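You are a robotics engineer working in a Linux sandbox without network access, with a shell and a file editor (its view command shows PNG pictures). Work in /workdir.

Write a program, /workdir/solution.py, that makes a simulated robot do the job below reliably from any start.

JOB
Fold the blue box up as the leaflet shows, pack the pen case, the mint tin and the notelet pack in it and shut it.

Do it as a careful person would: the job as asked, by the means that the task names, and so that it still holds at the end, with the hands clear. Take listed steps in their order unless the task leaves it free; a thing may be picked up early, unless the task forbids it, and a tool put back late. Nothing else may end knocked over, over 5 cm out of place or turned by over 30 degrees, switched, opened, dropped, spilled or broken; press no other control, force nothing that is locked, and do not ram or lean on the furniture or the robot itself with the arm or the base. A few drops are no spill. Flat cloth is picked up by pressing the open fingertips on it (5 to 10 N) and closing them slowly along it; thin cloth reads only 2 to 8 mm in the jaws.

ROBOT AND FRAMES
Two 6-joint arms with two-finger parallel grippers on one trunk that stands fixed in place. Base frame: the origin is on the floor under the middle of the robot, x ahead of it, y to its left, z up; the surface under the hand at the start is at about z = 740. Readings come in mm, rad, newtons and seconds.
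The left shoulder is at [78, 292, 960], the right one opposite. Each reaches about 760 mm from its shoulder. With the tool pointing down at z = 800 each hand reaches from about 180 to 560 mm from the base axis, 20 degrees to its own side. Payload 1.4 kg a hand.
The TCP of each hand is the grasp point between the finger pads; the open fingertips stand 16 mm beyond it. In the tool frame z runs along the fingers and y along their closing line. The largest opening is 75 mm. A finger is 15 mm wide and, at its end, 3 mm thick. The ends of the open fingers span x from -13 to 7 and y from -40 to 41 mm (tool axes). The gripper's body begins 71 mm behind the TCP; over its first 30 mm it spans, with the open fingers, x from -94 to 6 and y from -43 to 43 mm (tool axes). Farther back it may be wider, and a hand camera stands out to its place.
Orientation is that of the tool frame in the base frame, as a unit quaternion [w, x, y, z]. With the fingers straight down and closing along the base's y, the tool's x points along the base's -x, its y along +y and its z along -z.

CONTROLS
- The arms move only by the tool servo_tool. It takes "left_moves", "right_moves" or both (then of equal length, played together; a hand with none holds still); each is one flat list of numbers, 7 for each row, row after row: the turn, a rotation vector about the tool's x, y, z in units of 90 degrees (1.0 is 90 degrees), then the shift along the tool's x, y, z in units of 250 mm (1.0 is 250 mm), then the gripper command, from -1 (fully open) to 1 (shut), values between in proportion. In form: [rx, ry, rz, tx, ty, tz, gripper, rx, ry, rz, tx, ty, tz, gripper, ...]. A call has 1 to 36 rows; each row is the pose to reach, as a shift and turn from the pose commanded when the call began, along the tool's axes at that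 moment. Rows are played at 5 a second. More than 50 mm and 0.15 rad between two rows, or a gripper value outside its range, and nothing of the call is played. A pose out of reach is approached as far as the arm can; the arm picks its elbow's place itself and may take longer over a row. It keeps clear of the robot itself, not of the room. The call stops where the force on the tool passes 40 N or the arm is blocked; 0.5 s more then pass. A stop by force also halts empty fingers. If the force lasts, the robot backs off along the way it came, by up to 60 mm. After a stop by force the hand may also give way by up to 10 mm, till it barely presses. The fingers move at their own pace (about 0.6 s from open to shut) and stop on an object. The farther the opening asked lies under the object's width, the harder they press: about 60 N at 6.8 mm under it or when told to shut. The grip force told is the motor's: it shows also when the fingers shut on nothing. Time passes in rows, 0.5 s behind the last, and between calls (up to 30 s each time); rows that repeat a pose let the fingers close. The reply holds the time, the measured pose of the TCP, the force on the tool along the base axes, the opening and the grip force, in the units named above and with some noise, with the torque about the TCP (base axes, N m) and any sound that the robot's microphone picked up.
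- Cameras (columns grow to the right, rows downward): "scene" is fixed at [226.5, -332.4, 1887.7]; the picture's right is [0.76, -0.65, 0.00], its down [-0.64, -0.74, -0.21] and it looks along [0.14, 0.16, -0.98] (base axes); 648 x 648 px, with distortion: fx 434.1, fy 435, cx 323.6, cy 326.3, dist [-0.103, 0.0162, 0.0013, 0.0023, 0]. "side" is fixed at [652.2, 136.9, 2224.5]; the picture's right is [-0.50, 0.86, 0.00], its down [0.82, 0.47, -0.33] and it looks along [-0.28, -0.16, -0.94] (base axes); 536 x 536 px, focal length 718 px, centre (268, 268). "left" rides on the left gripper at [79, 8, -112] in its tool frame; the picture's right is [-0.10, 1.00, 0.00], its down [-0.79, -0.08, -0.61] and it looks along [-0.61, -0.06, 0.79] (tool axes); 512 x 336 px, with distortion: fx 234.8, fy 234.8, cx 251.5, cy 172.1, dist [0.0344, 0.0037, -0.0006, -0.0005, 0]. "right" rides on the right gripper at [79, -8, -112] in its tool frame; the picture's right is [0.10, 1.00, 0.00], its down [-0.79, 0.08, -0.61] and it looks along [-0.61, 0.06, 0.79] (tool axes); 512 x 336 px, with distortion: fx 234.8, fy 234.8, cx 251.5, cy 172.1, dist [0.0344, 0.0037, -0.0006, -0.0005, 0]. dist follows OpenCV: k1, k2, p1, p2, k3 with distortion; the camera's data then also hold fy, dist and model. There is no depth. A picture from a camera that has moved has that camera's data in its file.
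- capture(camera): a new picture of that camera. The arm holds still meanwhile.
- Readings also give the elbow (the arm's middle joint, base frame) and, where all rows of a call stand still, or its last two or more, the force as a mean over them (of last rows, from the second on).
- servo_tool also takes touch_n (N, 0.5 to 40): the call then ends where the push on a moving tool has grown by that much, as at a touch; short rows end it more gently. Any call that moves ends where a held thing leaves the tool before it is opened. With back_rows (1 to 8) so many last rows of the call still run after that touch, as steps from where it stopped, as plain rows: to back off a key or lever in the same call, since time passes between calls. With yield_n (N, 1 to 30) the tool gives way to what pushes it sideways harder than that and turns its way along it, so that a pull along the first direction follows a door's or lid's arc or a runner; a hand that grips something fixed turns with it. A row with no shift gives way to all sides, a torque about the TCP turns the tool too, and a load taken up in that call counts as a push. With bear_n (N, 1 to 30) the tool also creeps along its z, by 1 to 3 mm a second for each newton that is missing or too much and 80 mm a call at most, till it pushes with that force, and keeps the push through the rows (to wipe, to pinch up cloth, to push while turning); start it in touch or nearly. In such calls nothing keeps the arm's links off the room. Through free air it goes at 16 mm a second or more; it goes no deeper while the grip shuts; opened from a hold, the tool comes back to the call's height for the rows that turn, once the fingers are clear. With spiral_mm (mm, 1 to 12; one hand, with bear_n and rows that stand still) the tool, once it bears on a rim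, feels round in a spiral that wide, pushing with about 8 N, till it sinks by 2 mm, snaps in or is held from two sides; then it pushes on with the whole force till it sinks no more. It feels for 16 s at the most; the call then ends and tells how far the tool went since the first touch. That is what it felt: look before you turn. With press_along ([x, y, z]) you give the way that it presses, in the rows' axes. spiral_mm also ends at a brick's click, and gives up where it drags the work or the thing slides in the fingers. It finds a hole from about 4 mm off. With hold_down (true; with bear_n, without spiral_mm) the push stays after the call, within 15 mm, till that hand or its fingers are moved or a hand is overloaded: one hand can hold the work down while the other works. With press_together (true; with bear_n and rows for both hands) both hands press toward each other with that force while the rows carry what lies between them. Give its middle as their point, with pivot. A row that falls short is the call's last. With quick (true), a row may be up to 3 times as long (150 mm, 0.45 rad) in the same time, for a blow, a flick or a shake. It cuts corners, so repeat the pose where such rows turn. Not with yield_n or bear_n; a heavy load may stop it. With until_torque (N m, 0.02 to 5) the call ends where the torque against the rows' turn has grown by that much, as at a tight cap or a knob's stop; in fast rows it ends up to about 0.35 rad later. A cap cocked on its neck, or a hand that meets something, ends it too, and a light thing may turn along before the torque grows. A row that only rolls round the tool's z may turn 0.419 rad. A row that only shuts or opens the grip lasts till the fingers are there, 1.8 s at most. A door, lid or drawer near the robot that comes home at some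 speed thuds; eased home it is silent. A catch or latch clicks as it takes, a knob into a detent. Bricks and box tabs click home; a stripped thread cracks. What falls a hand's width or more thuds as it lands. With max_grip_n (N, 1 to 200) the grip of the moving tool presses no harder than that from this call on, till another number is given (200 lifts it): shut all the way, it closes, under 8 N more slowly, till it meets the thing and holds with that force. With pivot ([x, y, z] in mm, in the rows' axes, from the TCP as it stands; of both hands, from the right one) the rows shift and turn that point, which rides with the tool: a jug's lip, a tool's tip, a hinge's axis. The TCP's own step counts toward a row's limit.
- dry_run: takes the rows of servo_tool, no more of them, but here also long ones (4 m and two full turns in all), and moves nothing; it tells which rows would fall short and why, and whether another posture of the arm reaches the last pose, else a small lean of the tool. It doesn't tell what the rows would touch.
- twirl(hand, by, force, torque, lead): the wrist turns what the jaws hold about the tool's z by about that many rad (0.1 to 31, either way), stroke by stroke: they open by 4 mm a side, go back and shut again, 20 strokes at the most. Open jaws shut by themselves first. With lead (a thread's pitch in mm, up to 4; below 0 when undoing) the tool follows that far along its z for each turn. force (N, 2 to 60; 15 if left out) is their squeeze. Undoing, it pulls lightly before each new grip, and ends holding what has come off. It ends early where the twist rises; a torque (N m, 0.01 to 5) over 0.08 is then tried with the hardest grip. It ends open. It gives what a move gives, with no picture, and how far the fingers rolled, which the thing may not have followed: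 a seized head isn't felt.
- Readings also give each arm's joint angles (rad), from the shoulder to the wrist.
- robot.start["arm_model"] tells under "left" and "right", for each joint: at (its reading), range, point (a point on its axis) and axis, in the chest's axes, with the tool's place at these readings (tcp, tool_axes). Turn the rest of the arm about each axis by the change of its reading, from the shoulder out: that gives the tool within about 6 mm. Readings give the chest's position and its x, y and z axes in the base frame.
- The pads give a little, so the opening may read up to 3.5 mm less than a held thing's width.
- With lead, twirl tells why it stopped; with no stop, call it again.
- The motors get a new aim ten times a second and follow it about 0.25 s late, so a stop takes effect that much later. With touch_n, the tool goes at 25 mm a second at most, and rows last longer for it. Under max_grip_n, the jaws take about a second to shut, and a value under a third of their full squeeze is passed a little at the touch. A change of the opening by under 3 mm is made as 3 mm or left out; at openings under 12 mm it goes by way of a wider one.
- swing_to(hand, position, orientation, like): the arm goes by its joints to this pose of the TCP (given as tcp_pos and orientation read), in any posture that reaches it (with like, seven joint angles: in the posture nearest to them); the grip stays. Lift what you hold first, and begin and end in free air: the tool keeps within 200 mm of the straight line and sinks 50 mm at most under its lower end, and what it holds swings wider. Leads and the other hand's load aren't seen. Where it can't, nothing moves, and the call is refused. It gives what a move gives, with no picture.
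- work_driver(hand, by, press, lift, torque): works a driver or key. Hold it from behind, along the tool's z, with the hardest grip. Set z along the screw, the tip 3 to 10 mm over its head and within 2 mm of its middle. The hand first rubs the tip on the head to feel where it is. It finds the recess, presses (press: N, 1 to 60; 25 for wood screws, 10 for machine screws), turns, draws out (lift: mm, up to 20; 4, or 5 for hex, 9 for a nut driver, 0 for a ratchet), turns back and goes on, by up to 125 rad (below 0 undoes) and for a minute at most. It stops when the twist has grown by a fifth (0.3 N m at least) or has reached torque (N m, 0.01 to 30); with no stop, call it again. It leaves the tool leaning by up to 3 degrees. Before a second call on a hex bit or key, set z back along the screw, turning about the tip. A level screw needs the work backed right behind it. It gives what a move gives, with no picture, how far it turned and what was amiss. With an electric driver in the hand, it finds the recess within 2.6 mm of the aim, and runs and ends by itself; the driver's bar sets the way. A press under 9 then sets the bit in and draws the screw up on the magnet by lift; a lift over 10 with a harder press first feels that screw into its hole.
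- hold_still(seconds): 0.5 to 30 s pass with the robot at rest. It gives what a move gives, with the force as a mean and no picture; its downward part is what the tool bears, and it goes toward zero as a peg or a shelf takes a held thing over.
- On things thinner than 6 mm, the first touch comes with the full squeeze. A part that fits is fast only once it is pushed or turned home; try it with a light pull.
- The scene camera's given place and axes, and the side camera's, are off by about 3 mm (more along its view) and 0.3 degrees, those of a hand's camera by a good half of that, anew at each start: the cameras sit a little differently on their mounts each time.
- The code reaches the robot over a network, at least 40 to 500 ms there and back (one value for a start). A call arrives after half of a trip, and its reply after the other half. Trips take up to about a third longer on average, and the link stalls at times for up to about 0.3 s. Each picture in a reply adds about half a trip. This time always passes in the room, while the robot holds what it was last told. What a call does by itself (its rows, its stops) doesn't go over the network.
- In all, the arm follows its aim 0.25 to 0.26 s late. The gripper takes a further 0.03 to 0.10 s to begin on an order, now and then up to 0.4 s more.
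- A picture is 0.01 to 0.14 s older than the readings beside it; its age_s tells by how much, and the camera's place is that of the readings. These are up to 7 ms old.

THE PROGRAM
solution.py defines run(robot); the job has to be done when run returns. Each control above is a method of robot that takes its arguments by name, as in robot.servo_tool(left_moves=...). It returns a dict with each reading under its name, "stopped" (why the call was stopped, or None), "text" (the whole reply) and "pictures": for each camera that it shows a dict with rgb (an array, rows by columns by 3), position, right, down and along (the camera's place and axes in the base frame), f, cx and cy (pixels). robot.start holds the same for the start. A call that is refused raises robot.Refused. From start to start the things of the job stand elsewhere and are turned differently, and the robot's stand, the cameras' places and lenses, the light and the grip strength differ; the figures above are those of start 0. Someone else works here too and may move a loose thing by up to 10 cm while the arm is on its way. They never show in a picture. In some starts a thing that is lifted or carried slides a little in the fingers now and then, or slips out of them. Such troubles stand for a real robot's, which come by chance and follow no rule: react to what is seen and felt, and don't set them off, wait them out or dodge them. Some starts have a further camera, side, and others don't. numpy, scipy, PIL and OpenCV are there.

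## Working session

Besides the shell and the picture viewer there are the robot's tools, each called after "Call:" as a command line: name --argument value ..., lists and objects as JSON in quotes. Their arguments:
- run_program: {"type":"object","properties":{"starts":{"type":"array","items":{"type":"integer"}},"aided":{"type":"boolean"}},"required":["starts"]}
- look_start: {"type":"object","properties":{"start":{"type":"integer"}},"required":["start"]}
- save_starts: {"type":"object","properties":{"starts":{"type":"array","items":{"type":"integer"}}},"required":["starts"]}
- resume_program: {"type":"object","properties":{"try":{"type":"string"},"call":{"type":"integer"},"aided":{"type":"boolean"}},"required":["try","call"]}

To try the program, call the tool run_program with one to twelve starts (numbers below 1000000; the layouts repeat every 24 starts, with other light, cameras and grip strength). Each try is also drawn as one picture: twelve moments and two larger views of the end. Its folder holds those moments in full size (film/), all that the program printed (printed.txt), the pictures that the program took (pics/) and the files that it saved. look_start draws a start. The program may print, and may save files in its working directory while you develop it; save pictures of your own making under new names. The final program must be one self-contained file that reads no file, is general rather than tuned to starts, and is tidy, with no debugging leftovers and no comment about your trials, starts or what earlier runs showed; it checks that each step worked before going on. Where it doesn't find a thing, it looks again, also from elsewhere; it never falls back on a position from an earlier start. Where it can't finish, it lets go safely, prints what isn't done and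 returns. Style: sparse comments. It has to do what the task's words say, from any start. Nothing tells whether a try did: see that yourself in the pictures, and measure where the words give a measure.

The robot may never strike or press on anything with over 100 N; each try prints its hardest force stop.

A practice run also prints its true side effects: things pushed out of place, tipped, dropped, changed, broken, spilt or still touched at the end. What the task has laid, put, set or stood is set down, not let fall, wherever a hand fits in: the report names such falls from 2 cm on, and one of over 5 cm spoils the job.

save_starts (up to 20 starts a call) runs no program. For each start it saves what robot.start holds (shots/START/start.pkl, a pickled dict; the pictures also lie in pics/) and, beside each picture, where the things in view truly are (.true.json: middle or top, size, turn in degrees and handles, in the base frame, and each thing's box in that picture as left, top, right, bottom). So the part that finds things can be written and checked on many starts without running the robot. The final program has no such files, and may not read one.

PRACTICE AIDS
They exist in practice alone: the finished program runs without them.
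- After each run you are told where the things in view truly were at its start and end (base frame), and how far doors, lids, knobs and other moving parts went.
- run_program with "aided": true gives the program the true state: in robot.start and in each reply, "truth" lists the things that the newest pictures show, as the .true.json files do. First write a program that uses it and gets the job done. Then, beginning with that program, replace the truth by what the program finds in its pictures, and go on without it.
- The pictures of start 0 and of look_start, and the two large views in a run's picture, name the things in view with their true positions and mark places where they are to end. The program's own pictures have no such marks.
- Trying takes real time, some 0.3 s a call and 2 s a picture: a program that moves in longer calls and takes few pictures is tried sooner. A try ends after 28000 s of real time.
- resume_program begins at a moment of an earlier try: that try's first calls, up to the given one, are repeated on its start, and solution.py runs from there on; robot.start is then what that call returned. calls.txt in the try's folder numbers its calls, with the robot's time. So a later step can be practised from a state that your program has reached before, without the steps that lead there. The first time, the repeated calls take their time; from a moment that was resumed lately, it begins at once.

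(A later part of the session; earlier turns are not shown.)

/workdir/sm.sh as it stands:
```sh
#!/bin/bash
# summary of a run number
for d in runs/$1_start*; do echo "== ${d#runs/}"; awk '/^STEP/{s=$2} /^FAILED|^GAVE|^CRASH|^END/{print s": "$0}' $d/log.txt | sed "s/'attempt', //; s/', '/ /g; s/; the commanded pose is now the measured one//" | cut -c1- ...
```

Call:
run_program --starts '[5,7,10,11,13,14,16,17,18,21,22,23]' --aided true

```text
start 5: the program ran to its end; ended at 956 s after 568 calls; force stops 2, the hardest at 40 N; side effects: none; picture: runs/061_start5/film.png
truly, at the start (base frame, mm): blue box middle [517.0, 112.0, 741.0], turned 159.0 degrees; pen case middle [464.0, -366.0, 750.0], turned 134.0 degrees; blue box inside top [516.0, 110.0, 743.0], turned 159.0 degrees; mint tin middle [541.0, 385.0, 750.0], turned 83.0 degrees; notelet pack middle [374.0, 408.0, 749.0], turned -35.0 degrees; blue box right lid wing middle [331.0, -62.0, 741.0], turned to 0.0 degrees (shut 90.0, open 0.0); blue box right back ear middle [363.0, 48.0, 741.0], turned to 0.0 degrees (shut 90.0, open 0.0); blue box right side middle [404.0, 155.0, 741.0], turned to 0.0 degrees (shut 90.0, open 0.0); blue box right front ear middle [447.0, 265.0, 741.0], turned to -0.0 degrees (shut 90.0, open 0.0); blue box lid middle [435.0, -99.0, 741.0], turned to 0.0 degrees (shut 90.0, open 0.0); blue box back wall middle [475.0, 4.0, 741.0], turned to -0.0 degrees (shut 90.0, open 0.0); blue box lid flap middle [397.0, -198.0, 741.0], turned to 0.0 degrees (shut 90.0, open 0.0); blue box front wall middle [559.0, 219.0, 741.0], turned to -0.0 degrees (shut 90.0, open 0.0); blue box wall top middle [569.0, 245.0, 741.0], turned to -0.0 degrees (shut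 90.0, open 0.0); blue box inner wall middle [578.0, 270.0, 741.0], turned to 0.0 degrees (shut 90.0, open 0.0); blue box left lid wing middle [537.0, -142.0, 741.0], turned to 0.0 degrees (shut 90.0, open 0.0)
truly, at the end (base frame, mm): blue box middle [389.0, 122.0, 741.0], turned -179.0 degrees; blue box inside top [389.0, 121.0, 743.0], turned -179.0 degrees; blue box wall top middle [387.0, 211.0, 790.0], turned to 87.7 degrees (shut 90.0, open 0.0); blue box front wall middle [387.0, 214.0, 766.0], turned to 89.4 degrees (shut 90.0, open 0.0); blue box inner wall middle [387.0, 207.0, 766.0], turned to 91.4 degrees (shut 90.0, open 0.0); blue box lid flap middle [387.0, 202.0, 763.0], turned to 85.1 degrees (shut 90.0, open 0.0); blue box right side middle [292.0, 121.0, 766.0], turned to 89.6 degrees (shut 90.0, open 0.0); blue box right lid wing middle [297.0, 116.0, 767.0], turned to 88.7 degrees (shut 90.0, open 0.0); blue box lid middle [389.0, 115.0, 786.0], turned to 94.7 degrees (shut 90.0, open 0.0); blue box right back ear middle [321.0, 33.0, 766.0], turned to 89.4 degrees (shut 90.0, open 0.0); blue box left lid wing middle [481.0, 119.0, 767.0], turned to 89.1 degrees (shut 90.0, open 0.0); blue box left side middle [486.0, 124.0, 766.0], turned to 89.6 degrees (shut 90.0, open 0.0); blue box back wall middle [390.0, 30.0, 766.0], turned to 87.5 degrees (shut 90.0, open 0.0)
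truly, parts that move: blue box right lid wing turns from 90 (shut) to 0 (open) degrees: 0 at the start, 0 to 149.5 on the way, 88.7 at the end; blue box right back ear turns from 90 (shut) to 0 (open) degrees: 0 at the start, -16.2 to 150.5 on the way, 89.4 at the end; blue box right side turns from 90 (shut) to 0 (open) degrees: 0 at the start, 0 to 143.3 on the way, 89.6 at the end; blue box right front ear turns from 90 (shut) to 0 (open) degrees: -0 at the start, -15.4 to 149.2 on the way, 89.6 at the end; blue box lid turns from 90 (shut) to 0 (open) degrees: 0 at the start, -0.8 to 94.7 on the way, 94.7 at the end; blue box back wall turns from 90 (shut) to 0 (open) degrees: -0 at the start, -2 to 90.5 on the way, 87.5 at the end; blue box lid flap turns from 90 (shut) to 0 (open) degrees: 0 at the start, -14.1 to 133.2 on the way, 85.1 at the end; blue box front wall turns from 90 (shut) to 0 (open) degrees: -0 at the start, -0.2 to 90.6 on the way, 89.4 at the end

start 7: the program ran to its end; ended at 1134 s after 667 calls; force stops 2, the hardest at 40 N; side effects: none; picture: runs/061_start7/film.png
truly, at the start (base frame, mm): blue box middle [425.0, -87.0, 741.0], turned 168.0 degrees; pen case middle [434.0, -548.0, 750.0], turned -135.0 degrees; blue box inside top [425.0, -89.0, 743.0], turned 168.0 degrees; mint tin middle [307.0, 336.0, 750.0], turned 86.0 degrees; notelet pack middle [422.0, 164.0, 749.0], turned 11.0 degrees; blue box right back ear middle [283.0, -176.0, 741.0], turned to 0.0 degrees (shut 90.0, open 0.0); blue box right side middle [307.0, -63.0, 741.0], turned to 0.0 degrees (shut 90.0, open 0.0); blue box back wall middle [401.0, -201.0, 741.0], turned to -0.0 degrees (shut 90.0, open 0.0); blue box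 right lid wing middle [270.0, -289.0, 741.0], turned to 0.0 degrees (shut 90.0, open 0.0); blue box right front ear middle [331.0, 52.0, 741.0], turned to -0.0 degrees (shut 90.0, open 0.0); blue box lid middle [379.0, -309.0, 741.0], turned to 0.0 degrees (shut 90.0, open 0.0); blue box front wall middle [448.0, 26.0, 741.0], turned to -0.0 degrees (shut 90.0, open 0.0); blue box wall top middle [454.0, 53.0, 741.0], turned to -0.0 degrees (shut 90.0, open 0.0); blue box inner wall middle [460.0, 79.0, 741.0], turned to 0.0 degrees (shut 90.0, open 0.0); blue box left back ear middle [519.0, -225.0, 741.0], turned to 0.0 degrees (shut 90.0, open 0.0); blue box left side middle [543.0, -112.0, 741.0], turned to 0.0 degrees (shut 90.0, open 0.0)
truly, at the end (base frame, mm): blue box inside top [391.0, 117.0, 743.0], turned -179.0 degrees; blue box wall top middle [390.0, 207.0, 789.0], turned to 94.4 degrees (shut 90.0, open 0.0); blue box front wall middle [390.0, 210.0, 766.0], turned to 89.4 degrees (shut 90.0, open 0.0); blue box inner wall middle [390.0, 203.0, 765.0], turned to 84.8 degrees (shut 90.0, open 0.0); blue box lid flap middle [390.0, 199.0, 763.0], turned to 85.0 degrees (shut 90.0, open 0.0); blue box right side middle [294.0, 117.0, 766.0], turned to 89.7 degrees (shut 90.0, open 0.0); blue box right lid wing middle [298.0, 113.0, 767.0], turned to 88.5 degrees (shut 90.0, open 0.0); blue box lid middle [391.0, 111.0, 786.0], turned to 94.7 degrees (shut 90.0, open 0.0); blue box right back ear middle [322.0, 29.0, 766.0], turned to 89.4 degrees (shut 90.0, open 0.0); blue box left lid wing middle [483.0, 115.0, 767.0], turned to 89.7 degrees (shut 90.0, open 0.0); blue box left side middle [487.0, 120.0, 766.0], turned to 89.7 degrees (shut 90.0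, open 0.0); blue box back wall middle [392.0, 26.0, 766.0], turned to 87.5 degrees (shut 90.0, open 0.0)
truly, parts that move: blue box right back ear turns from 90 (shut) to 0 (open) degrees: 0 at the start, -15.9 to 149.7 on the way, 89.4 at the end; blue box right side turns from 90 (shut) to 0 (open) degrees: 0 at the start, 0 to 143.2 on the way, 89.7 at the end; blue box back wall turns from 90 (shut) to 0 (open) degrees: -0 at the start, -1.9 to 90.5 on the way, 87.5 at the end; blue box right lid wing turns from 90 (shut) to 0 (open) degrees: 0 at the start, 0 to 149.2 on the way, 88.5 at the end; blue box right front ear turns from 90 (shut) to 0 (open) degrees: -0 at the start, -15 to 171.5 on the way, 89.7 at the end; blue box lid turns from 90 (shut) to 0 (open) degrees: 0 at the start, -0.7 to 94.7 on the way, 94.7 at the end; blue box front wall turns from 90 (shut) to 0 (open) degrees: -0 at the start, -0.2 to 110 on the way, 89.4 at the end; blue box wall top turns from 90 (shut) to 0 (open) degrees: -0 at the start, -0.1 to 159.7 on the way, 94.4 at the end

start 10: the program ran to its end; ended at 135 s after 92 calls; force stops 0; side effects: none; picture: runs/061_start10/film.png
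truly, at the start (base frame, mm): blue box middle [388.0, -163.0, 741.0], turned -2.0 degrees; pen case middle [312.0, -443.0, 750.0], turned 175.0 degrees; blue box inside top [389.0, -162.0, 743.0], turned -2.0 degrees; mint tin middle [451.0, 451.0, 750.0], turned -70.0 degrees; notelet pack middle [189.0, 62.0, 749.0], turned -164.0 degrees; blue box left lid wing middle [286.0, 70.0, 741.0], turned to 0.0 degrees (shut 90.0, open 0.0); blue box lid middle [396.0, 63.0, 741.0], turned to 0.0 degrees (shut 90.0, open 0.0); blue box lid flap middle [400.0, 169.0, 741.0], turned to 0.0 degrees (shut 90.0, open 0.0); blue box left side middle [268.0, -159.0, 741.0], turned to 0.0 degrees (shut 90.0, open 0.0); blue box left front ear middle [264.0, -277.0, 741.0], turned to -0.0 degrees (shut 90.0, open 0.0); blue box left back ear middle [272.0, -44.0, 741.0], turned to 0.0 degrees (shut 90.0, open 0.0); blue box back wall middle [392.0, -48.0, 741.0], turned to -0.0 degrees (shut 90.0, open 0.0); blue box front wall middle [385.0, -279.0, 741.0], turned to -0.0 degrees (shut 90.0, open 0.0); blue box right lid wing middle [507.0, 62.0, 741.0], turned to 0.0 degrees (shut 90.0, open 0.0); blue box wall top middle [384.0, -306.0, 741.0], turned to -0.0 degrees (shut 90.0, open 0.0); blue box inner wall middle [383.0, -333.0, 741.0], turned to 0.0 degrees (shut 90.0, open 0.0)
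truly, at the end (base frame, mm): blue box middle [388.0, -163.0, 741.0], turned -2.0 degrees; pen case middle [312.0, -443.0, 750.0], turned 175.0 degrees; blue box inside top [389.0, -162.0, 743.0], turned -2.0 degrees; mint tin middle [451.0, 451.0, 750.0], turned -70.0 degrees; notelet pack middle [189.0, 62.0, 749.0], turned -164.0 degrees; blue box left lid wing middle [286.0, 70.0, 741.0], turned to 0.0 degrees (shut 90.0, open 0.0); blue box left back ear middle [272.0, -44.0, 741.0], turned to 0.0 degrees (shut 90.0, open 0.0); blue box lid middle [396.0, 63.0, 741.0], turned to 0.0 degrees (shut 90.0, open 0.0); blue box left front ear middle [264.0, -277.0, 741.0], turned to -0.0 degrees (shut 90.0, open 0.0); blue box back wall middle [392.0, -48.0, 741.0], turned to -0.0 degrees (shut 90.0, open 0.0); blue box lid flap middle [400.0, 169.0, 741.0], turned to 0.0 degrees (shut 90.0, open 0.0); blue box left side middle [268.0, -159.0, 741.0], turned to 0.0 degrees (shut 90.0, open 0.0); blue box inner wall middle [383.0, -333.0, 741.0], turned to 0.0 degrees (shut 90.0, open 0.0); blue box wall top middle [384.0, -306.0, 741.0], turned to -0.0 degrees (shut 90.0, open 0.0); blue box front wall middle [385.0, -279.0, 741.0], turned to -0.0 degrees (shut 90.0, open 0.0); blue box right lid wing middle [507.0, 62.0, 741.0], turned to 0.0 degrees (shut 90.0, open 0.0)
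truly, parts that move: blue box left lid wing turns from 90 (shut) to 0 (open) degrees: 0 at the start, 0 to 0 on the way, 0 at the end; blue box lid turns from 90 (shut) to 0 (open) degrees: 0 at the start, 0 to 0 on the way, 0 at the end; blue box lid flap turns from 90 (shut) to 0 (open) degrees: 0 at the start, 0 to 0 on the way, 0 at the end; blue box left side turns from 90 (shut) to 0 (open) degrees: 0 at the start, 0 to 0 on the way, 0 at the end; blue box left front ear turns from 90 (shut) to 0 (open) degrees: -0 at the start, -0 to -0 on the way, -0 at the end; blue box left back ear turns from 90 (shut) to 0 (open) degrees: 0 at the start, 0 to 0 on the way, 0 at the end; blue box back wall turns from 90 (shut) to 0 (open) degrees: -0 at the start, -0 to -0 on the way, -0 at the end; blue box front wall turns from 90 (shut) to 0 (open) degrees: -0 at the start, -0 to -0 on the way, -0 at the end

start 11: the program ran to its end; ended at 902 s after 587 calls; force stops 0; side effects: none; picture: runs/061_start11/film.png
truly, at the start (base frame, mm): blue box middle [401.0, -122.0, 741.0], turned 152.0 degrees; pen case middle [530.0, -421.0, 750.0], turned 157.0 degrees; blue box inside top [401.0, -124.0, 743.0], turned 152.0 degrees; mint tin middle [262.0, 185.0, 750.0], turned -32.0 degrees; notelet pack middle [503.0, 173.0, 749.0], turned -79.0 degrees; blue box back wall middle [346.0, -224.0, 741.0], turned to -0.0 degrees (shut 90.0, open 0.0); blue box lid middle [294.0, -322.0, 741.0], turned to 0.0 degrees (shut 90.0, open 0.0); blue box right back ear middle [241.0, -167.0, 741.0], turned to 0.0 degrees (shut 90.0, open 0.0); blue box right lid wing middle [195.0, -272.0, 741.0], turned to 0.0 degrees (shut 90.0, open 0.0);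 blue box right front ear middle [351.0, 38.0, 741.0], turned to -0.0 degrees (shut 90.0, open 0.0); blue box left back ear middle [453.0, -281.0, 741.0], turned to 0.0 degrees (shut 90.0, open 0.0); blue box left lid wing middle [390.0, -377.0, 741.0], turned to 0.0 degrees (shut 90.0, open 0.0); blue box right side middle [295.0, -65.0, 741.0], turned to 0.0 degrees (shut 90.0, open 0.0); blue box lid flap middle [244.0, -415.0, 741.0], turned to 0.0 degrees (shut 90.0, open 0.0); blue box left side middle [508.0, -180.0, 741.0], turned to 0.0 degrees (shut 90.0, open 0.0); blue box front wall middle [456.0, -21.0, 741.0], turned to -0.0 degrees (shut 90.0, open 0.0)
truly, at the end (base frame, mm): blue box inside top [391.0, 117.0, 743.0], turned -178.0 degrees; blue box wall top middle [388.0, 207.0, 790.0], turned to 85.8 degrees (shut 90.0, open 0.0); blue box front wall middle [388.0, 210.0, 766.0], turned to 89.4 degrees (shut 90.0, open 0.0); blue box inner wall middle [389.0, 203.0, 766.0], turned to 93.3 degrees (shut 90.0, open 0.0); blue box lid flap middle [389.0, 199.0, 763.0], turned to 85.1 degrees (shut 90.0, open 0.0); blue box right side middle [295.0, 116.0, 766.0], turned to 89.6 degrees (shut 90.0, open 0.0); blue box right lid wing middle [299.0, 111.0, 767.0], turned to 89.2 degrees (shut 90.0, open 0.0); blue box lid middle [391.0, 112.0, 786.0], turned to 94.6 degrees (shut 90.0, open 0.0); blue box right back ear middle [324.0, 28.0, 766.0], turned to 89.4 degrees (shut 90.0, open 0.0); blue box left lid wing middle [484.0, 117.0, 767.0], turned to 88.8 degrees (shut 90.0, open 0.0); blue box left side middle [488.0, 122.0, 766.0], turned to 89.6 degrees (shut 90.0, open 0.0); blue box back wall middle [394.0, 26.0, 766.0], turned to 87.5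 degrees (shut 90.0, open 0.0)
truly, parts that move: blue box back wall turns from 90 (shut) to 0 (open) degrees: -0 at the start, -1.9 to 90.5 on the way, 87.5 at the end; blue box lid turns from 90 (shut) to 0 (open) degrees: 0 at the start, -0.3 to 94.6 on the way, 94.6 at the end; blue box right back ear turns from 90 (shut) to 0 (open) degrees: 0 at the start, -16.7 to 149.9 on the way, 89.4 at the end; blue box right lid wing turns from 90 (shut) to 0 (open) degrees: 0 at the start, 0 to 150.4 on the way, 89.2 at the end; blue box right front ear turns from 90 (shut) to 0 (open) degrees: -0 at the start, -16.3 to 149.4 on the way, 89.6 at the end; blue box left back ear turns from 90 (shut) to 0 (open) degrees: 0 at the start, -21.8 to 146.7 on the way, 89.8 at the end; blue box left lid wing turns from 90 (shut) to 0 (open) degrees: 0 at the start, 0 to 149.8 on the way, 88.8 at the end; blue box right side turns from 90 (shut) to 0 (open) degrees: 0 at the start, 0 to 143.4 on the way, 89.6 at the end

start 13: the program ran to its end; ended at 906 s after 606 calls; force stops 1, the hardest at 40 N; side effects: none; picture: runs/061_start13/film.png
truly, at the start (base frame, mm): blue box middle [423.0, -59.0, 741.0], turned -173.0 degrees; pen case middle [368.0, -504.0, 750.0], turned -171.0 degrees; blue box inside top [423.0, -60.0, 743.0], turned -173.0 degrees; mint tin middle [483.0, 285.0, 750.0], turned 78.0 degrees; notelet pack middle [363.0, 291.0, 749.0], turned 121.0 degrees; blue box right back ear middle [317.0, -187.0, 741.0], turned to 0.0 degrees (shut 90.0, open 0.0); blue box right side middle [303.0, -73.0, 741.0], turned to 0.0 degrees (shut 90.0, open 0.0); blue box back wall middle [437.0, -174.0, 741.0], turned to -0.0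 degrees (shut 90.0, open 0.0); blue box right front ear middle [290.0, 44.0, 741.0], turned to -0.0 degrees (shut 90.0, open 0.0); blue box inner wall middle [403.0, 110.0, 741.0], turned to 0.0 degrees (shut 90.0, open 0.0); blue box right lid wing middle [340.0, -300.0, 741.0], turned to 0.0 degrees (shut 90.0, open 0.0); blue box wall top middle [406.0, 83.0, 741.0], turned to -0.0 degrees (shut 90.0, open 0.0); blue box front wall middle [410.0, 56.0, 741.0], turned to -0.0 degrees (shut 90.0, open 0.0); blue box lid middle [450.0, -283.0, 741.0], turned to 0.0 degrees (shut 90.0, open 0.0); blue box left back ear middle [556.0, -159.0, 741.0], turned to 0.0 degrees (shut 90.0, open 0.0); blue box left side middle [543.0, -45.0, 741.0], turned to 0.0 degrees (shut 90.0, open 0.0)
truly, at the end (base frame, mm): blue box middle [390.0, 111.0, 741.0], turned -180.0 degrees; blue box inside top [390.0, 110.0, 743.0], turned -180.0 degrees; blue box wall top middle [390.0, 200.0, 790.0], turned to 86.3 degrees (shut 90.0, open 0.0); blue box front wall middle [390.0, 203.0, 766.0], turned to 89.4 degrees (shut 90.0, open 0.0); blue box inner wall middle [390.0, 196.0, 766.0], turned to 92.8 degrees (shut 90.0, open 0.0); blue box lid flap middle [390.0, 192.0, 764.0], turned to 85.1 degrees (shut 90.0, open 0.0); blue box right side middle [293.0, 111.0, 766.0], turned to 89.6 degrees (shut 90.0, open 0.0); blue box lid middle [390.0, 104.0, 786.0], turned to 94.6 degrees (shut 90.0, open 0.0); blue box right back ear middle [320.0, 23.0, 766.0], turned to 89.4 degrees (shut 90.0, open 0.0); blue box left lid wing middle [482.0, 107.0, 768.0], turned to 88.6 degrees (shut 90.0, open 0.0); blue box left side middle [487.0, 112.0, 766.0], turned to 89.6 degrees (shut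 90.0, open 0.0); blue box back wall middle [390.0, 19.0, 766.0], turned to 87.5 degrees (shut 90.0, open 0.0)
truly, parts that move: blue box right back ear turns from 90 (shut) to 0 (open) degrees: 0 at the start, -21.7 to 149.4 on the way, 89.4 at the end; blue box right side turns from 90 (shut) to 0 (open) degrees: 0 at the start, 0 to 143.9 on the way, 89.6 at the end; blue box back wall turns from 90 (shut) to 0 (open) degrees: -0 at the start, -2 to 90.5 on the way, 87.5 at the end; blue box right front ear turns from 90 (shut) to 0 (open) degrees: -0 at the start, -21.7 to 149.5 on the way, 89.6 at the end; blue box inner wall turns from 90 (shut) to 0 (open) degrees: 0 at the start, 0 to 109.6 on the way, 92.8 at the end; blue box right lid wing turns from 90 (shut) to 0 (open) degrees: 0 at the start, 0 to 149.9 on the way, 88.7 at the end; blue box wall top turns from 90 (shut) to 0 (open) degrees: -0 at the start, -0 to 99.2 on the way, 86.3 at the end; blue box front wall turns from 90 (shut) to 0 (open) degrees: -0 at the start, -0.1 to 90.6 on the way, 89.4 at the end

start 14: the program ran to its end; ended at 960 s after 595 calls; force stops 3, the hardest at 40 N; side effects: none; picture: runs/061_start14/film.png
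truly, at the start (base frame, mm): blue box middle [409.0, 78.0, 741.0], turned -173.0 degrees; pen case middle [553.0, -381.0, 750.0], turned 26.0 degrees; blue box inside top [410.0, 77.0, 743.0], turned -173.0 degrees; mint tin middle [667.0, 364.0, 750.0], turned 72.0 degrees; notelet pack middle [354.0, 324.0, 749.0], turned 27.0 degrees; blue box right back ear middle [303.0, -50.0, 741.0], turned to 0.0 degrees (shut 90.0, open 0.0); blue box right lid wing middle [326.0, -162.0, 741.0], turned to 0.0 degrees (shut 90.0, open 0.0); blue box wall top middle [393.0, 221.0, 741.0], turned to -0.0 degrees (shut 90.0, open 0.0); blue box inner wall middle [390.0, 247.0, 741.0], turned to 0.0 degrees (shut 90.0, open 0.0); blue box right front ear middle [276.0, 181.0, 741.0], turned to -0.0 degrees (shut 90.0, open 0.0); blue box front wall middle [396.0, 193.0, 741.0], turned to -0.0 degrees (shut 90.0, open 0.0); blue box back wall middle [423.0, -37.0, 741.0], turned to -0.0 degrees (shut 90.0, open 0.0); blue box lid middle [436.0, -146.0, 741.0], turned to 0.0 degrees (shut 90.0, open 0.0); blue box right side middle [290.0, 65.0, 741.0], turned to 0.0 degrees (shut 90.0, open 0.0); blue box left front ear middle [516.0, 209.0, 741.0], turned to -0.0 degrees (shut 90.0, open 0.0); blue box lid flap middle [448.0, -252.0, 741.0], turned to 0.0 degrees (shut 90.0, open 0.0)
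truly, at the end (base frame, mm): blue box inside top [388.0, 119.0, 743.0], turned -179.0 degrees; blue box wall top middle [387.0, 209.0, 790.0], turned to 85.8 degrees (shut 90.0, open 0.0); blue box front wall middle [387.0, 213.0, 766.0], turned to 89.4 degrees (shut 90.0, open 0.0); blue box inner wall middle [387.0, 205.0, 766.0], turned to 93.4 degrees (shut 90.0, open 0.0); blue box lid flap middle [387.0, 201.0, 765.0], turned to 85.5 degrees (shut 90.0, open 0.0); blue box right side middle [291.0, 120.0, 766.0], turned to 89.6 degrees (shut 90.0, open 0.0); blue box right lid wing middle [295.0, 115.0, 768.0], turned to 88.2 degrees (shut 90.0, open 0.0); blue box lid middle [388.0, 114.0, 787.0], turned to 94.2 degrees (shut 90.0, open 0.0); blue box right back ear middle [319.0, 32.0, 766.0], turned to 89.4 degrees (shut 90.0, open 0.0); blue box left lid wing middle [480.0, 117.0, 768.0], turned to 89.4 degrees (shut 90.0, open 0.0); blue box left side middle [485.0, 122.0, 766.0], turned to 89.6 degrees (shut 90.0, open 0.0); blue box back wall middle [389.0, 28.0, 766.0], turned to 87.5 degrees (shut 90.0, open 0.0)
truly, parts that move: blue box right back ear turns from 90 (shut) to 0 (open) degrees: 0 at the start, -14.2 to 149.5 on the way, 89.4 at the end; blue box right lid wing turns from 90 (shut) to 0 (open) degrees: 0 at the start, 0 to 148.5 on the way, 88.2 at the end; blue box wall top turns from 90 (shut) to 0 (open) degrees: -0 at the start, -0 to 98.1 on the way, 85.8 at the end; blue box inner wall turns from 90 (shut) to 0 (open) degrees: 0 at the start, 0 to 110.2 on the way, 93.4 at the end; blue box right front ear turns from 90 (shut) to 0 (open) degrees: -0 at the start, -13.9 to 149.9 on the way, 89.6 at the end; blue box front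 wall turns from 90 (shut) to 0 (open) degrees: -0 at the start, -0.3 to 90.6 on the way, 89.4 at the end; blue box back wall turns from 90 (shut) to 0 (open) degrees: -0 at the start, -1.9 to 90.5 on the way, 87.5 at the end; blue box lid turns from 90 (shut) to 0 (open) degrees: 0 at the start, -0.7 to 94.2 on the way, 94.2 at the end

start 16: the program ran to its end; ended at 973 s after 595 calls; force stops 1, the hardest at 40 N; side effects: none; picture: runs/061_start16/film.png
truly, at the start (base frame, mm): blue box middle [447.0, -133.0, 741.0], turned 32.0 degrees; pen case middle [448.0, -433.0, 750.0], turned 77.0 degrees; blue box inside top [446.0, -131.0, 743.0], turned 32.0 degrees; mint tin middle [518.0, 213.0, 750.0], turned 27.0 degrees; notelet pack middle [564.0, 364.0, 749.0], turned 61.0 degrees; blue box left side middle [344.0, -196.0, 741.0], turned to 0.0 degrees (shut 90.0, open 0.0); blue box left back ear middle [284.0, -98.0, 741.0], turned to 0.0 degrees (shut 90.0, open 0.0); blue box back wall middle [386.0, -34.0, 741.0], turned to -0.0 degrees (shut 90.0, open 0.0); blue box left front ear middle [406.0, -296.0, 741.0], turned to -0.0 degrees (shut 90.0, open 0.0); blue box left lid wing middle [231.0, 4.0, 741.0], turned to 0.0 degrees (shut 90.0, open 0.0); blue box front wall middle [508.0, -231.0, 741.0], turned to -0.0 degrees (shut 90.0, open 0.0); blue box lid middle [327.0, 59.0, 741.0], turned to -0.0 degrees (shut 90.0, open 0.0); blue box wall top middle [522.0, -254.0, 741.0], turned to -0.0 degrees (shut 90.0, open 0.0); blue box lid flap middle [271.0, 149.0, 741.0], turned to 0.0 degrees (shut 90.0, open 0.0); blue box inner wall middle [537.0, -277.0, 741.0], turned to 0.0 degrees (shut 90.0, open 0.0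); blue box right side middle [549.0, -69.0, 741.0], turned to 0.0 degrees (shut 90.0, open 0.0)
truly, at the end (base frame, mm): blue box middle [387.0, -124.0, 741.0], turned -1.0 degrees; blue box inside top [387.0, -122.0, 743.0], turned -1.0 degrees; blue box wall top middle [385.0, -212.0, 790.0], turned to 85.8 degrees (shut 90.0, open 0.0); blue box front wall middle [384.0, -216.0, 766.0], turned to 89.4 degrees (shut 90.0, open 0.0); blue box inner wall middle [385.0, -209.0, 766.0], turned to 93.3 degrees (shut 90.0, open 0.0); blue box lid flap middle [385.0, -204.0, 763.0], turned to 85.1 degrees (shut 90.0, open 0.0); blue box left side middle [290.0, -122.0, 766.0], turned to 89.6 degrees (shut 90.0, open 0.0); blue box left lid wing middle [294.0, -117.0, 767.0], turned to 88.1 degrees (shut 90.0, open 0.0); blue box lid middle [387.0, -117.0, 786.0], turned to 94.6 degrees (shut 90.0, open 0.0); blue box right lid wing middle [479.0, -121.0, 767.0], turned to 89.1 degrees (shut 90.0, open 0.0); blue box right side middle [483.0, -126.0, 766.0], turned to 89.6 degrees (shut 90.0, open 0.0); blue box back wall middle [389.0, -31.0, 766.0], turned to 87.5 degrees (shut 90.0, open 0.0)
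truly, parts that move: blue box left side turns from 90 (shut) to 0 (open) degrees: 0 at the start, 0 to 143.7 on the way, 89.6 at the end; blue box left back ear turns from 90 (shut) to 0 (open) degrees: 0 at the start, -17.4 to 148.9 on the way, 89.5 at the end; blue box back wall turns from 90 (shut) to 0 (open) degrees: -0 at the start, -1.9 to 90.5 on the way, 87.5 at the end; blue box left front ear turns from 90 (shut) to 0 (open) degrees: -0 at the start, -17 to 149.1 on the way, 89.6 at the end; blue box left lid wing turns from 90 (shut) to 0 (open) degrees: 0 at the start, 0 to 148.7 on the way, 88.1 at the end; blue box front wall turns from 90 (shut) to 0 (open) degrees: -0 at the start, -0.3 to 90.5 on the way, 89.4 at the end; blue box lid turns from 90 (shut) to 0 (open) degrees: -0 at the start, -0.8 to 94.7 on the way, 94.6 at the end; blue box wall top turns from 90 (shut) to 0 (open) degrees: -0 at the start, -0.3 to 97.6 on the way, 85.8 at the end

start 17: the program ran to its end; ended at 1281 s after 703 calls; force stops 5, the hardest at 40 N; side effects: none; picture: runs/061_start17/film.png
truly, at the start (base frame, mm): blue box middle [431.0, 209.0, 741.0], turned -162.0 degrees; pen case middle [435.0, -248.0, 750.0], turned 139.0 degrees; blue box inside top [432.0, 207.0, 743.0], turned -162.0 degrees; mint tin middle [533.0, 453.0, 750.0], turned -69.0 degrees; notelet pack middle [428.0, 473.0, 749.0], turned 175.0 degrees; blue box right back ear middle [353.0, 62.0, 741.0], turned to 0.0 degrees (shut 90.0, open 0.0); blue box right lid wing middle [398.0, -44.0, 741.0], turned to 0.0 degrees (shut 90.0, open 0.0); blue box right front ear middle [280.0, 283.0, 741.0], turned to -0.0 degrees (shut 90.0, open 0.0); blue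 box inner wall middle [378.0, 371.0, 741.0], turned to 0.0 degrees (shut 90.0, open 0.0); blue box wall top middle [386.0, 345.0, 741.0], turned to -0.0 degrees (shut 90.0, open 0.0); blue box front wall middle [395.0, 319.0, 741.0], turned to -0.0 degrees (shut 90.0, open 0.0); blue box right side middle [316.0, 171.0, 741.0], turned to 0.0 degrees (shut 90.0, open 0.0); blue box back wall middle [467.0, 99.0, 741.0], turned to -0.0 degrees (shut 90.0, open 0.0); blue box lid middle [502.0, -6.0, 741.0], turned to 0.0 degrees (shut 90.0, open 0.0); blue box left front ear middle [509.0, 358.0, 741.0], turned to -0.0 degrees (shut 90.0, open 0.0); blue box lid flap middle [535.0, -106.0, 741.0], turned to 0.0 degrees (shut 90.0, open 0.0)
truly, at the end (base frame, mm): blue box inside top [390.0, 116.0, 743.0], turned -180.0 degrees; blue box wall top middle [390.0, 206.0, 789.0], turned to 93.8 degrees (shut 90.0, open 0.0); blue box front wall middle [390.0, 209.0, 766.0], turned to 89.4 degrees (shut 90.0, open 0.0); blue box inner wall middle [390.0, 202.0, 765.0], turned to 85.4 degrees (shut 90.0, open 0.0); blue box lid flap middle [390.0, 197.0, 763.0], turned to 85.0 degrees (shut 90.0, open 0.0); blue box right side middle [294.0, 117.0, 766.0], turned to 89.6 degrees (shut 90.0, open 0.0); blue box right lid wing middle [298.0, 113.0, 767.0], turned to 87.8 degrees (shut 90.0, open 0.0); blue box lid middle [390.0, 110.0, 786.0], turned to 94.7 degrees (shut 90.0, open 0.0); blue box right back ear middle [321.0, 29.0, 766.0], turned to 89.4 degrees (shut 90.0, open 0.0); blue box left lid wing middle [483.0, 113.0, 767.0], turned to 89.0 degrees (shut 90.0, open 0.0); blue box left side middle [487.0, 117.0, 766.0], turned to 89.6 degrees (shut 90.0, open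 0.0); blue box back wall middle [390.0, 25.0, 766.0], turned to 87.5 degrees (shut 90.0, open 0.0)
truly, parts that move: blue box right back ear turns from 90 (shut) to 0 (open) degrees: 0 at the start, -15.4 to 148.9 on the way, 89.4 at the end; blue box right lid wing turns from 90 (shut) to 0 (open) degrees: 0 at the start, 0 to 146.9 on the way, 87.8 at the end; blue box right front ear turns from 90 (shut) to 0 (open) degrees: -0 at the start, -14.9 to 171.3 on the way, 89.6 at the end; blue box inner wall turns from 90 (shut) to 0 (open) degrees: 0 at the start, 0 to 109.3 on the way, 85.4 at the end; blue box wall top turns from 90 (shut) to 0 (open) degrees: -0 at the start, -0 to 143.2 on the way, 93.8 at the end; blue box front wall turns from 90 (shut) to 0 (open) degrees: -0 at the start, -0.9 to 109.4 on the way, 89.4 at the end; blue box right side turns from 90 (shut) to 0 (open) degrees: 0 at the start, 0 to 143.1 on the way, 89.6 at the end; blue box back wall turns from 90 (shut) to 0 (open) degrees: -0 at the start, -2 to 90.5 on the way, 87.5 at the end

start 18: the program ran to its end; ended at 1113 s after 623 calls; force stops 1, the hardest at 40 N; side effects: none; picture: runs/061_start18/film.png
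truly, at the start (base frame, mm): blue box middle [369.0, -93.0, 741.0], turned -143.0 degrees; pen case middle [395.0, -486.0, 750.0], turned -167.0 degrees; blue box inside top [370.0, -94.0, 743.0], turned -143.0 degrees; mint tin middle [533.0, 162.0, 750.0], turned 63.0 degrees; notelet pack middle [486.0, 274.0, 749.0], turned -108.0 degrees; blue box right back ear middle [342.0, -257.0, 741.0], turned to 0.0 degrees (shut 90.0, open 0.0); blue box right side middle [273.0, -165.0, 741.0], turned to 0.0 degrees (shut 90.0, open 0.0); blue box back wall middle [439.0, -185.0, 741.0], turned to -0.0 degrees (shut 90.0, open 0.0); blue box right lid wing middle [418.0, -343.0, 741.0], turned to 0.0 degrees (shut 90.0, open 0.0); blue box lid middle [505.0, -274.0, 741.0], turned to 0.0 degrees (shut 90.0, open 0.0); blue box right front ear middle [202.0, -71.0, 741.0], turned to -0.0 degrees (shut 90.0, open 0.0); blue box front wall middle [300.0, 0.0, 741.0], turned to -0.0 degrees (shut 90.0, open 0.0); blue box left back ear middle [535.0, -113.0, 741.0], turned to 0.0 degrees (shut 90.0, open 0.0); blue box left side middle [466.0, -20.0, 741.0], turned to 0.0 degrees (shut 90.0, open 0.0); blue box wall top middle [283.0, 22.0, 741.0], turned to -0.0 degrees (shut 90.0, open 0.0); blue box inner wall middle [267.0, 43.0, 741.0], turned to 0.0 degrees (shut 90.0, open 0.0)
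truly, at the end (base frame, mm): blue box middle [392.0, 113.0, 741.0], turned -179.0 degrees; blue box inside top [392.0, 111.0, 743.0], turned -179.0 degrees; blue box wall top middle [390.0, 201.0, 790.0], turned to 86.5 degrees (shut 90.0, open 0.0); blue box front wall middle [390.0, 205.0, 766.0], turned to 89.4 degrees (shut 90.0, open 0.0); blue box inner wall middle [390.0, 198.0, 766.0], turned to 92.6 degrees (shut 90.0, open 0.0); blue box lid flap middle [391.0, 193.0, 764.0], turned to 85.3 degrees (shut 90.0, open 0.0); blue box right side middle [295.0, 111.0, 766.0], turned to 89.6 degrees (shut 90.0, open 0.0); blue box right lid wing middle [300.0, 107.0, 768.0], turned to 88.6 degrees (shut 90.0, open 0.0); blue box lid middle [392.0, 106.0, 787.0], turned to 94.4 degrees (shut 90.0, open 0.0); blue box right back ear middle [324.0, 23.0, 766.0], turned to 89.4 degrees (shut 90.0, open 0.0); blue box left lid wing middle [484.0, 110.0, 768.0], turned to 89.9 degrees (shut 90.0, open 0.0); blue box left side middle [489.0, 115.0, 766.0], turned to 89.6 degrees (shut 90.0, open 0.0); blue box back wall middle [394.0, 20.0, 766.0], turned to 87.5 degrees (shut 90.0, open 0.0)
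truly, parts that move: blue box right back ear turns from 90 (shut) to 0 (open) degrees: 0 at the start, -16.6 to 150.4 on the way, 89.4 at the end; blue box right side turns from 90 (shut) to 0 (open) degrees: 0 at the start, 0 to 143.4 on the way, 89.6 at the end; blue box back wall turns from 90 (shut) to 0 (open) degrees: -0 at the start, -1.9 to 90.5 on the way, 87.5 at the end; blue box right lid wing turns from 90 (shut) to 0 (open) degrees: 0 at the start, 0 to 149.1 on the way, 88.6 at the end; blue box lid turns from 90 (shut) to 0 (open) degrees: 0 at the start, -0.6 to 94.5 on the way, 94.4 at the end; blue box right front ear turns from 90 (shut) to 0 (open) degrees: -0 at the start, -16.2 to 148.8 on the way, 89.6 at the end; blue box front wall turns from 90 (shut) to 0 (open) degrees: -0 at the start, -0.6 to 90.5 on the way, 89.4 at the end; blue box left back ear turns from 90 (shut) to 0 (open) degrees: 0 at the start, -26.9 to 149.1 on the way, 89.4 at the end

start 21: the program ran to its end; ended at 794 s after 516 calls; force stops 2, the hardest at 40 N; side effects: welcome front is still touched; welcome inner is still touched; welcome lid is still touched; picture: runs/061_start21/film.png
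truly, at the start (base frame, mm): blue box middle [380.0, 84.0, 741.0], turned 165.0 degrees; pen case middle [489.0, -388.0, 750.0], turned 53.0 degrees; blue box inside top [380.0, 82.0, 743.0], turned 165.0 degrees; mint tin middle [587.0, 263.0, 750.0], turned 92.0 degrees; notelet pack middle [354.0, 365.0, 749.0], turned 161.0 degrees; blue box right front ear middle [296.0, 229.0, 741.0], turned to -0.0 degrees (shut 90.0, open 0.0); blue box right back ear middle [233.0, 5.0, 741.0], turned to 0.0 degrees (shut 90.0, open 0.0); blue box right lid wing middle [212.0, -108.0, 741.0], turned to 0.0 degrees (shut 90.0, open 0.0); blue box front wall middle [411.0, 195.0, 741.0], turned to -0.0 degrees (shut 90.0, open 0.0); blue box wall top middle [419.0, 222.0, 741.0], turned to -0.0 degrees (shut 90.0, open 0.0); blue box back wall middle [349.0, -28.0, 741.0], turned to -0.0 degrees (shut 90.0, open 0.0); blue box lid middle [320.0, -134.0, 741.0], turned to 0.0 degrees (shut 90.0, open 0.0); blue box inner wall middle [426.0, 248.0, 741.0], turned to 0.0 degrees (shut 90.0, open 0.0); blue box right side middle [264.0, 116.0, 741.0], turned to 0.0 degrees (shut 90.0, open 0.0); blue box lid flap middle [292.0, -237.0, 741.0], turned to 0.0 degrees (shut 90.0, open 0.0); blue box left lid wing middle [426.0, -167.0, 741.0], turned to 0.0 degrees (shut 90.0, open 0.0)
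truly, at the end (base frame, mm): blue box middle [400.0, 112.0, 742.0], turned 180.0 degrees; pen case middle [487.0, -398.0, 750.0], turned 30.0 degrees; blue box inside top [400.0, 110.0, 744.0], turned 180.0 degrees; mint tin middle [571.0, 322.0, 750.0], turned 60.0 degrees; notelet pack middle [418.0, 399.0, 749.0], turned 158.0 degrees; blue box wall top middle [400.0, 200.0, 790.0], turned to 85.8 degrees (shut 90.0, open 0.0); blue box inner wall middle [400.0, 197.0, 766.0], turned to 94.8 degrees (shut 90.0, open 0.0); blue box front wall middle [400.0, 204.0, 766.0], turned to 89.9 degrees (shut 90.0, open 0.0); blue box lid flap middle [400.0, 72.0, 976.0], turned to 0.8 degrees (shut 90.0, open 0.0); blue box lid middle [400.0, 44.0, 874.0], turned to 14.6 degrees (shut 90.0, open 0.0); blue box right side middle [303.0, 112.0, 766.0], turned to 89.1 degrees (shut 90.0, open 0.0); blue box left side middle [497.0, 112.0, 766.0], turned to 89.1 degrees (shut 90.0, open 0.0); blue box left lid wing middle [510.0, 45.0, 877.0], turned to 0.1 degrees (shut 90.0, open 0.0); blue box right lid wing middle [289.0, 45.0, 877.0], turned to 0.4 degrees (shut 90.0, open 0.0); blue box back wall middle [400.0, 21.0, 767.0], turned to 90.5 degrees (shut 90.0, open 0.0); blue box left back ear middle [470.0, 24.0, 767.0], turned to 90.0 degrees (shut 90.0, open 0.0)
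truly, parts that move: blue box right front ear turns from 90 (shut) to 0 (open) degrees: -0 at the start, -15.6 to 149.3 on the way, 89.6 at the end; blue box right back ear turns from 90 (shut) to 0 (open) degrees: 0 at the start, -16.3 to 149.8 on the way, 88.9 at the end; blue box right lid wing turns from 90 (shut) to 0 (open) degrees: 0 at the start, 0 to 0.6 on the way, 0.4 at the end; blue box front wall turns from 90 (shut) to 0 (open) degrees: -0 at the start, -0.1 to 90.6 on the way, 89.9 at the end; blue box wall top turns from 90 (shut) to 0 (open) degrees: -0 at the start, -0 to 98 on the way, 85.8 at the end; blue box back wall turns from 90 (shut) to 0 (open) degrees: -0 at the start, -2 to 90.5 on the way, 90.5 at the end; blue box lid turns from 90 (shut) to 0 (open) degrees: 0 at the start, -1.4 to 14.6 on the way, 14.6 at the end; blue box inner wall turns from 90 (shut) to 0 (open) degrees: 0 at the start, 0 to 109.1 on the way, 94.8 at the end

start 22: the program ran to its end; ended at 920 s after 607 calls; force stops 5, the hardest at 40 N; side effects: none; picture: runs/061_start22/film.png
truly, at the start (base frame, mm): blue box middle [409.0, 120.0, 741.0], turned 174.0 degrees; pen case middle [337.0, -337.0, 750.0], turned 70.0 degrees; blue box inside top [409.0, 119.0, 743.0], turned 174.0 degrees; mint tin middle [261.0, 372.0, 750.0], turned -102.0 degrees; notelet pack middle [405.0, 409.0, 749.0], turned -178.0 degrees; blue box right back ear middle [278.0, 17.0, 741.0], turned to 0.0 degrees (shut 90.0, open 0.0); blue box right lid wing middle [277.0, -98.0, 741.0], turned to 0.0 degrees (shut 90.0, open 0.0); blue box back wall middle [398.0, 5.0, 741.0], turned to -0.0 degrees (shut 90.0, open 0.0); blue box right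 side middle [289.0, 132.0, 741.0], turned to 0.0 degrees (shut 90.0, open 0.0); blue box lid middle [388.0, -105.0, 741.0], turned to 0.0 degrees (shut 90.0, open 0.0); blue box right front ear middle [301.0, 249.0, 741.0], turned to -0.0 degrees (shut 90.0, open 0.0); blue box front wall middle [420.0, 235.0, 741.0], turned to -0.0 degrees (shut 90.0, open 0.0); blue box wall top middle [423.0, 263.0, 741.0], turned to -0.0 degrees (shut 90.0, open 0.0); blue box inner wall middle [426.0, 289.0, 741.0], turned to 0.0 degrees (shut 90.0, open 0.0); blue box lid flap middle [377.0, -211.0, 741.0], turned to 0.0 degrees (shut 90.0, open 0.0); blue box left back ear middle [518.0, -6.0, 741.0], turned to 0.0 degrees (shut 90.0, open 0.0)
truly, at the end (base frame, mm): blue box inside top [387.0, 125.0, 743.0], turned -180.0 degrees; blue box wall top middle [387.0, 216.0, 790.0], turned to 86.6 degrees (shut 90.0, open 0.0); blue box front wall middle [387.0, 219.0, 766.0], turned to 89.4 degrees (shut 90.0, open 0.0); blue box inner wall middle [387.0, 212.0, 766.0], turned to 92.5 degrees (shut 90.0, open 0.0); blue box lid flap middle [387.0, 207.0, 763.0], turned to 85.8 degrees (shut 90.0, open 0.0); blue box right side middle [290.0, 127.0, 766.0], turned to 89.5 degrees (shut 90.0, open 0.0); blue box right lid wing middle [295.0, 122.0, 767.0], turned to 88.6 degrees (shut 90.0, open 0.0); blue box lid middle [387.0, 120.0, 786.0], turned to 94.0 degrees (shut 90.0, open 0.0); blue box right back ear middle [318.0, 38.0, 766.0], turned to 89.4 degrees (shut 90.0, open 0.0); blue box left lid wing middle [479.0, 123.0, 767.0], turned to 89.5 degrees (shut 90.0, open 0.0); blue box left side middle [484.0, 127.0, 766.0], turned to 89.5 degrees (shut 90.0, open 0.0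); blue box back wall middle [387.0, 35.0, 766.0], turned to 88.1 degrees (shut 90.0, open 0.0)
truly, parts that move: blue box right back ear turns from 90 (shut) to 0 (open) degrees: 0 at the start, -16.1 to 148.9 on the way, 89.4 at the end; blue box right lid wing turns from 90 (shut) to 0 (open) degrees: 0 at the start, 0 to 149.5 on the way, 88.6 at the end; blue box back wall turns from 90 (shut) to 0 (open) degrees: -0 at the start, -1.9 to 90.5 on the way, 88.1 at the end; blue box right side turns from 90 (shut) to 0 (open) degrees: 0 at the start, 0 to 143.2 on the way, 89.5 at the end; blue box lid turns from 90 (shut) to 0 (open) degrees: 0 at the start, -0.8 to 94 on the way, 94 at the end; blue box right front ear turns from 90 (shut) to 0 (open) degrees: -0 at the start, -15.3 to 149.6 on the way, 89.6 at the end; blue box front wall turns from 90 (shut) to 0 (open) degrees: -0 at the start, -0.1 to 90.6 on the way, 89.4 at the end; blue box wall top turns from 90 (shut) to 0 (open) degrees: -0 at the start, -0 to 98.3 on the way, 86.6 at the end

start 23: the program ran to its end; ended at 1028 s after 639 calls; force stops 1, the hardest at 40 N; side effects: none; picture: runs/061_start23/film.png
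truly, at the start (base frame, mm): blue box middle [441.0, -51.0, 741.0], turned 168.0 degrees; pen case middle [441.0, -552.0, 750.0], turned -26.0 degrees; blue box inside top [441.0, -53.0, 743.0], turned 168.0 degrees; mint tin middle [522.0, 250.0, 750.0], turned 53.0 degrees; notelet pack middle [296.0, 157.0, 749.0], turned -139.0 degrees; blue box right back ear middle [300.0, -139.0, 741.0], turned to 0.0 degrees (shut 90.0, open 0.0); blue box right front ear middle [347.0, 88.0, 741.0], turned to -0.0 degrees (shut 90.0, open 0.0); blue box right side middle [323.0, -27.0, 741.0], turned to 0.0 degrees (shut 90.0, open 0.0); blue box right lid wing middle [286.0, -253.0, 741.0], turned to 0.0 degrees (shut 90.0, open 0.0); blue box back wall middle [418.0, -165.0, 741.0], turned to -0.0 degrees (shut 90.0, open 0.0); blue box lid middle [395.0, -273.0, 741.0], turned to 0.0 degrees (shut 90.0, open 0.0); blue box front wall middle [465.0, 62.0, 741.0], turned to -0.0 degrees (shut 90.0, open 0.0); blue box wall top middle [470.0, 89.0, 741.0], turned to -0.0 degrees (shut 90.0, open 0.0); blue box inner wall middle [476.0, 115.0, 741.0], turned to 0.0 degrees (shut 90.0, open 0.0); blue box left back ear middle [536.0, -188.0, 741.0], turned to 0.0 degrees (shut 90.0, open 0.0); blue box lid flap middle [374.0, -377.0, 741.0], turned to 0.0 degrees (shut 90.0, open 0.0)
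truly, at the end (base frame, mm): blue box middle [396.0, 119.0, 741.0], turned -178.0 degrees; blue box inside top [397.0, 117.0, 743.0], turned -178.0 degrees; blue box wall top middle [394.0, 207.0, 789.0], turned to 93.2 degrees (shut 90.0, open 0.0); blue box front wall middle [394.0, 210.0, 766.0], turned to 89.4 degrees (shut 90.0, open 0.0); blue box inner wall middle [394.0, 203.0, 766.0], turned to 85.9 degrees (shut 90.0, open 0.0); blue box lid flap middle [394.0, 199.0, 763.0], turned to 85.0 degrees (shut 90.0, open 0.0); blue box right side middle [300.0, 116.0, 766.0], turned to 89.6 degrees (shut 90.0, open 0.0); blue box right lid wing middle [304.0, 111.0, 767.0], turned to 88.6 degrees (shut 90.0, open 0.0); blue box lid middle [397.0, 112.0, 786.0], turned to 94.6 degrees (shut 90.0, open 0.0); blue box right back ear middle [330.0, 28.0, 766.0], turned to 89.4 degrees (shut 90.0, open 0.0); blue box left lid wing middle [489.0, 117.0, 767.0], turned to 89.2 degrees (shut 90.0, open 0.0); blue box left side middle [493.0, 122.0, 766.0], turned to 89.6 degrees (shut 90.0, open 0.0); blue box back wall middle [399.0, 26.0, 766.0], turned to 87.5 degrees (shut 90.0, open 0.0)
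truly, parts that move: blue box right back ear turns from 90 (shut) to 0 (open) degrees: 0 at the start, -17.2 to 150.5 on the way, 89.4 at the end; blue box right front ear turns from 90 (shut) to 0 (open) degrees: -0 at the start, -16.9 to 171.5 on the way, 89.6 at the end; blue box right side turns from 90 (shut) to 0 (open) degrees: 0 at the start, 0 to 143.6 on the way, 89.6 at the end; blue box right lid wing turns from 90 (shut) to 0 (open) degrees: 0 at the start, 0 to 149.5 on the way, 88.6 at the end; blue box back wall turns from 90 (shut) to 0 (open) degrees: -0 at the start, -1.9 to 90.5 on the way, 87.5 at the end; blue box lid turns from 90 (shut) to 0 (open) degrees: 0 at the start, -0.8 to 94.6 on the way, 94.6 at the end; blue box front wall turns from 90 (shut) to 0 (open) degrees: -0 at the start, -0.1 to 108.9 on the way, 89.4 at the end; blue box wall top turns from 90 (shut) to 0 (open) degrees: -0 at the start, -0 to 148.7 on the way, 93.2 at the end
```

```bash
cd /workdir; ./sm.sh 061 170
```

```text
== 061_start10
4: FAILED 45 the arm fell short ['make_room pick inspect travel go move move']
4: FAILED 60 the arm fell short ['make_room pick inspect travel go move move']
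4: FAILED 75 the arm fell short ['make_room pick inspect travel go move move']
4: GAVE UP 4 90 the arm fell short ['make_room pick inspect travel go move move']
== 061_start11
23: END ok 581 t 876 real 1556
 true 587 None front=89 top=86 inner=93 back=88 lid=95 flap=85 s+=90 w+=89 s-=90 w-=89
== 061_start13
20: FAILED 518 stopped in row 6 (left hand): the held thing left the tool ['pack put travel go move move']
23: END ok 600 t 881 real 1497
 true 606 [389.8 111.4 180.1] front=89 top=86 inner=93 back=88 lid=95 flap=85 s+=90 s-=90 w-=89
== 061_start14
3: FAILED 56 the mint tin does not lie where it should ['make_room put']
23: END ok 589 t 933 real 1503
 true 595 None front=89 top=86 inner=93 back=88 lid=94 flap=86 s+=90 w+=88 s-=90 w-=89
== 061_start16
13: FAILED 364 stopped in row 2 (right hand): the force on the tool passed its limit at 40 N (the readings are from after the stop) ['roll_front go move move']
23: END ok 589 t 947 real 1549
 true 595 [386.6 124. 181.3] front=89 top=86 inner=93 back=88 lid=95 flap=85 s+=90 w+=88 s-=90 w-=89
== 061_start17
13: FAILED 393 stopped in row 2 (left hand): the force on the tool passed its limit at 40 N (the readings are from after the stop) ['roll_front go move move']
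13: FAILED 434 the tabs do not click ['roll_front']
13: FAILED 473 the tabs do not click ['roll_front']
23: END ok 697 t 1252 real 1812
 true 703 [390.2 117.2 180. ] front=89 top=94 inner=85 back=88 lid=95 flap=85 s+=90 w+=88 s-=90 w-=89
== 061_start18
20: FAILED 518 stopped in row 9 (left hand): the held thing left the tool ['pack put travel go move move']
20: FAILED 536 the fingers do not get round the mint tin ['pack pick']
23: END ok 617 t 1085 real 1648
 true 623 None front=89 top=86 inner=93 back=88 lid=94 flap=85 s+=90 w+=89 s-=90 w-=90
== 061_start21
15: FAILED 427 the arm fell short ['raise_back go move move']
15: FAILED 456 the arm fell short ['raise_back go move move']
15: FAILED 485 the arm fell short ['raise_back go move move']
15: GAVE UP 15 514 the arm fell short ['raise_back go move move']
== 061_start22
13: FAILED 374 stopped in row 2 (left hand): the force on the tool passed its limit at 40 N (the readings are from after the stop) ['roll_front go move move']
23: END ok 601 t 895 real 1528
 true 607 None front=89 top=87 inner=92 back=88 lid=94 flap=86 s+=90 w+=89 s-=90 w-=90
== 061_start23
13: FAILED 365 stopped in row 3 (right hand): the force on the tool passed its limit at 40 N (the readings are from after the stop) ['roll_front go move move']
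13: FAILED 407 the tabs do not click ['roll_front']
23: END ok 633 t 1002 real 1611
 true 639 [396.4 118.8 181.7] front=89 top=93 inner=86 back=88 lid=95 flap=85 s+=90 w+=89 s-=90 w-=89
== 061_start5
5: FAILED 66 no hand reaches it ['fold_side lift_side choose']
23: END ok 562 t 929 real 1590
 true 568 [388.6 122.4 180.9] front=89 top=88 inner=91 back=88 lid=95 flap=85 s+=90 w+=89 s-=90 w-=89
== 061_start7
12: FAILED 333 stopped in row 6 (left hand): the force on the tool passed its limit at 40 N (the readings are from after the stop) ['raise_front go move move']
13: FAILED 392 the tabs do not click ['roll_front']
13: FAILED 431 the tabs do not click ['roll_front']
23: END ok 661 t 1107 real 1765
 true 667 None front=89 top=94 inner=85 back=88 lid=95 flap=85 s+=90 w+=88 s-=90 w-=90
```

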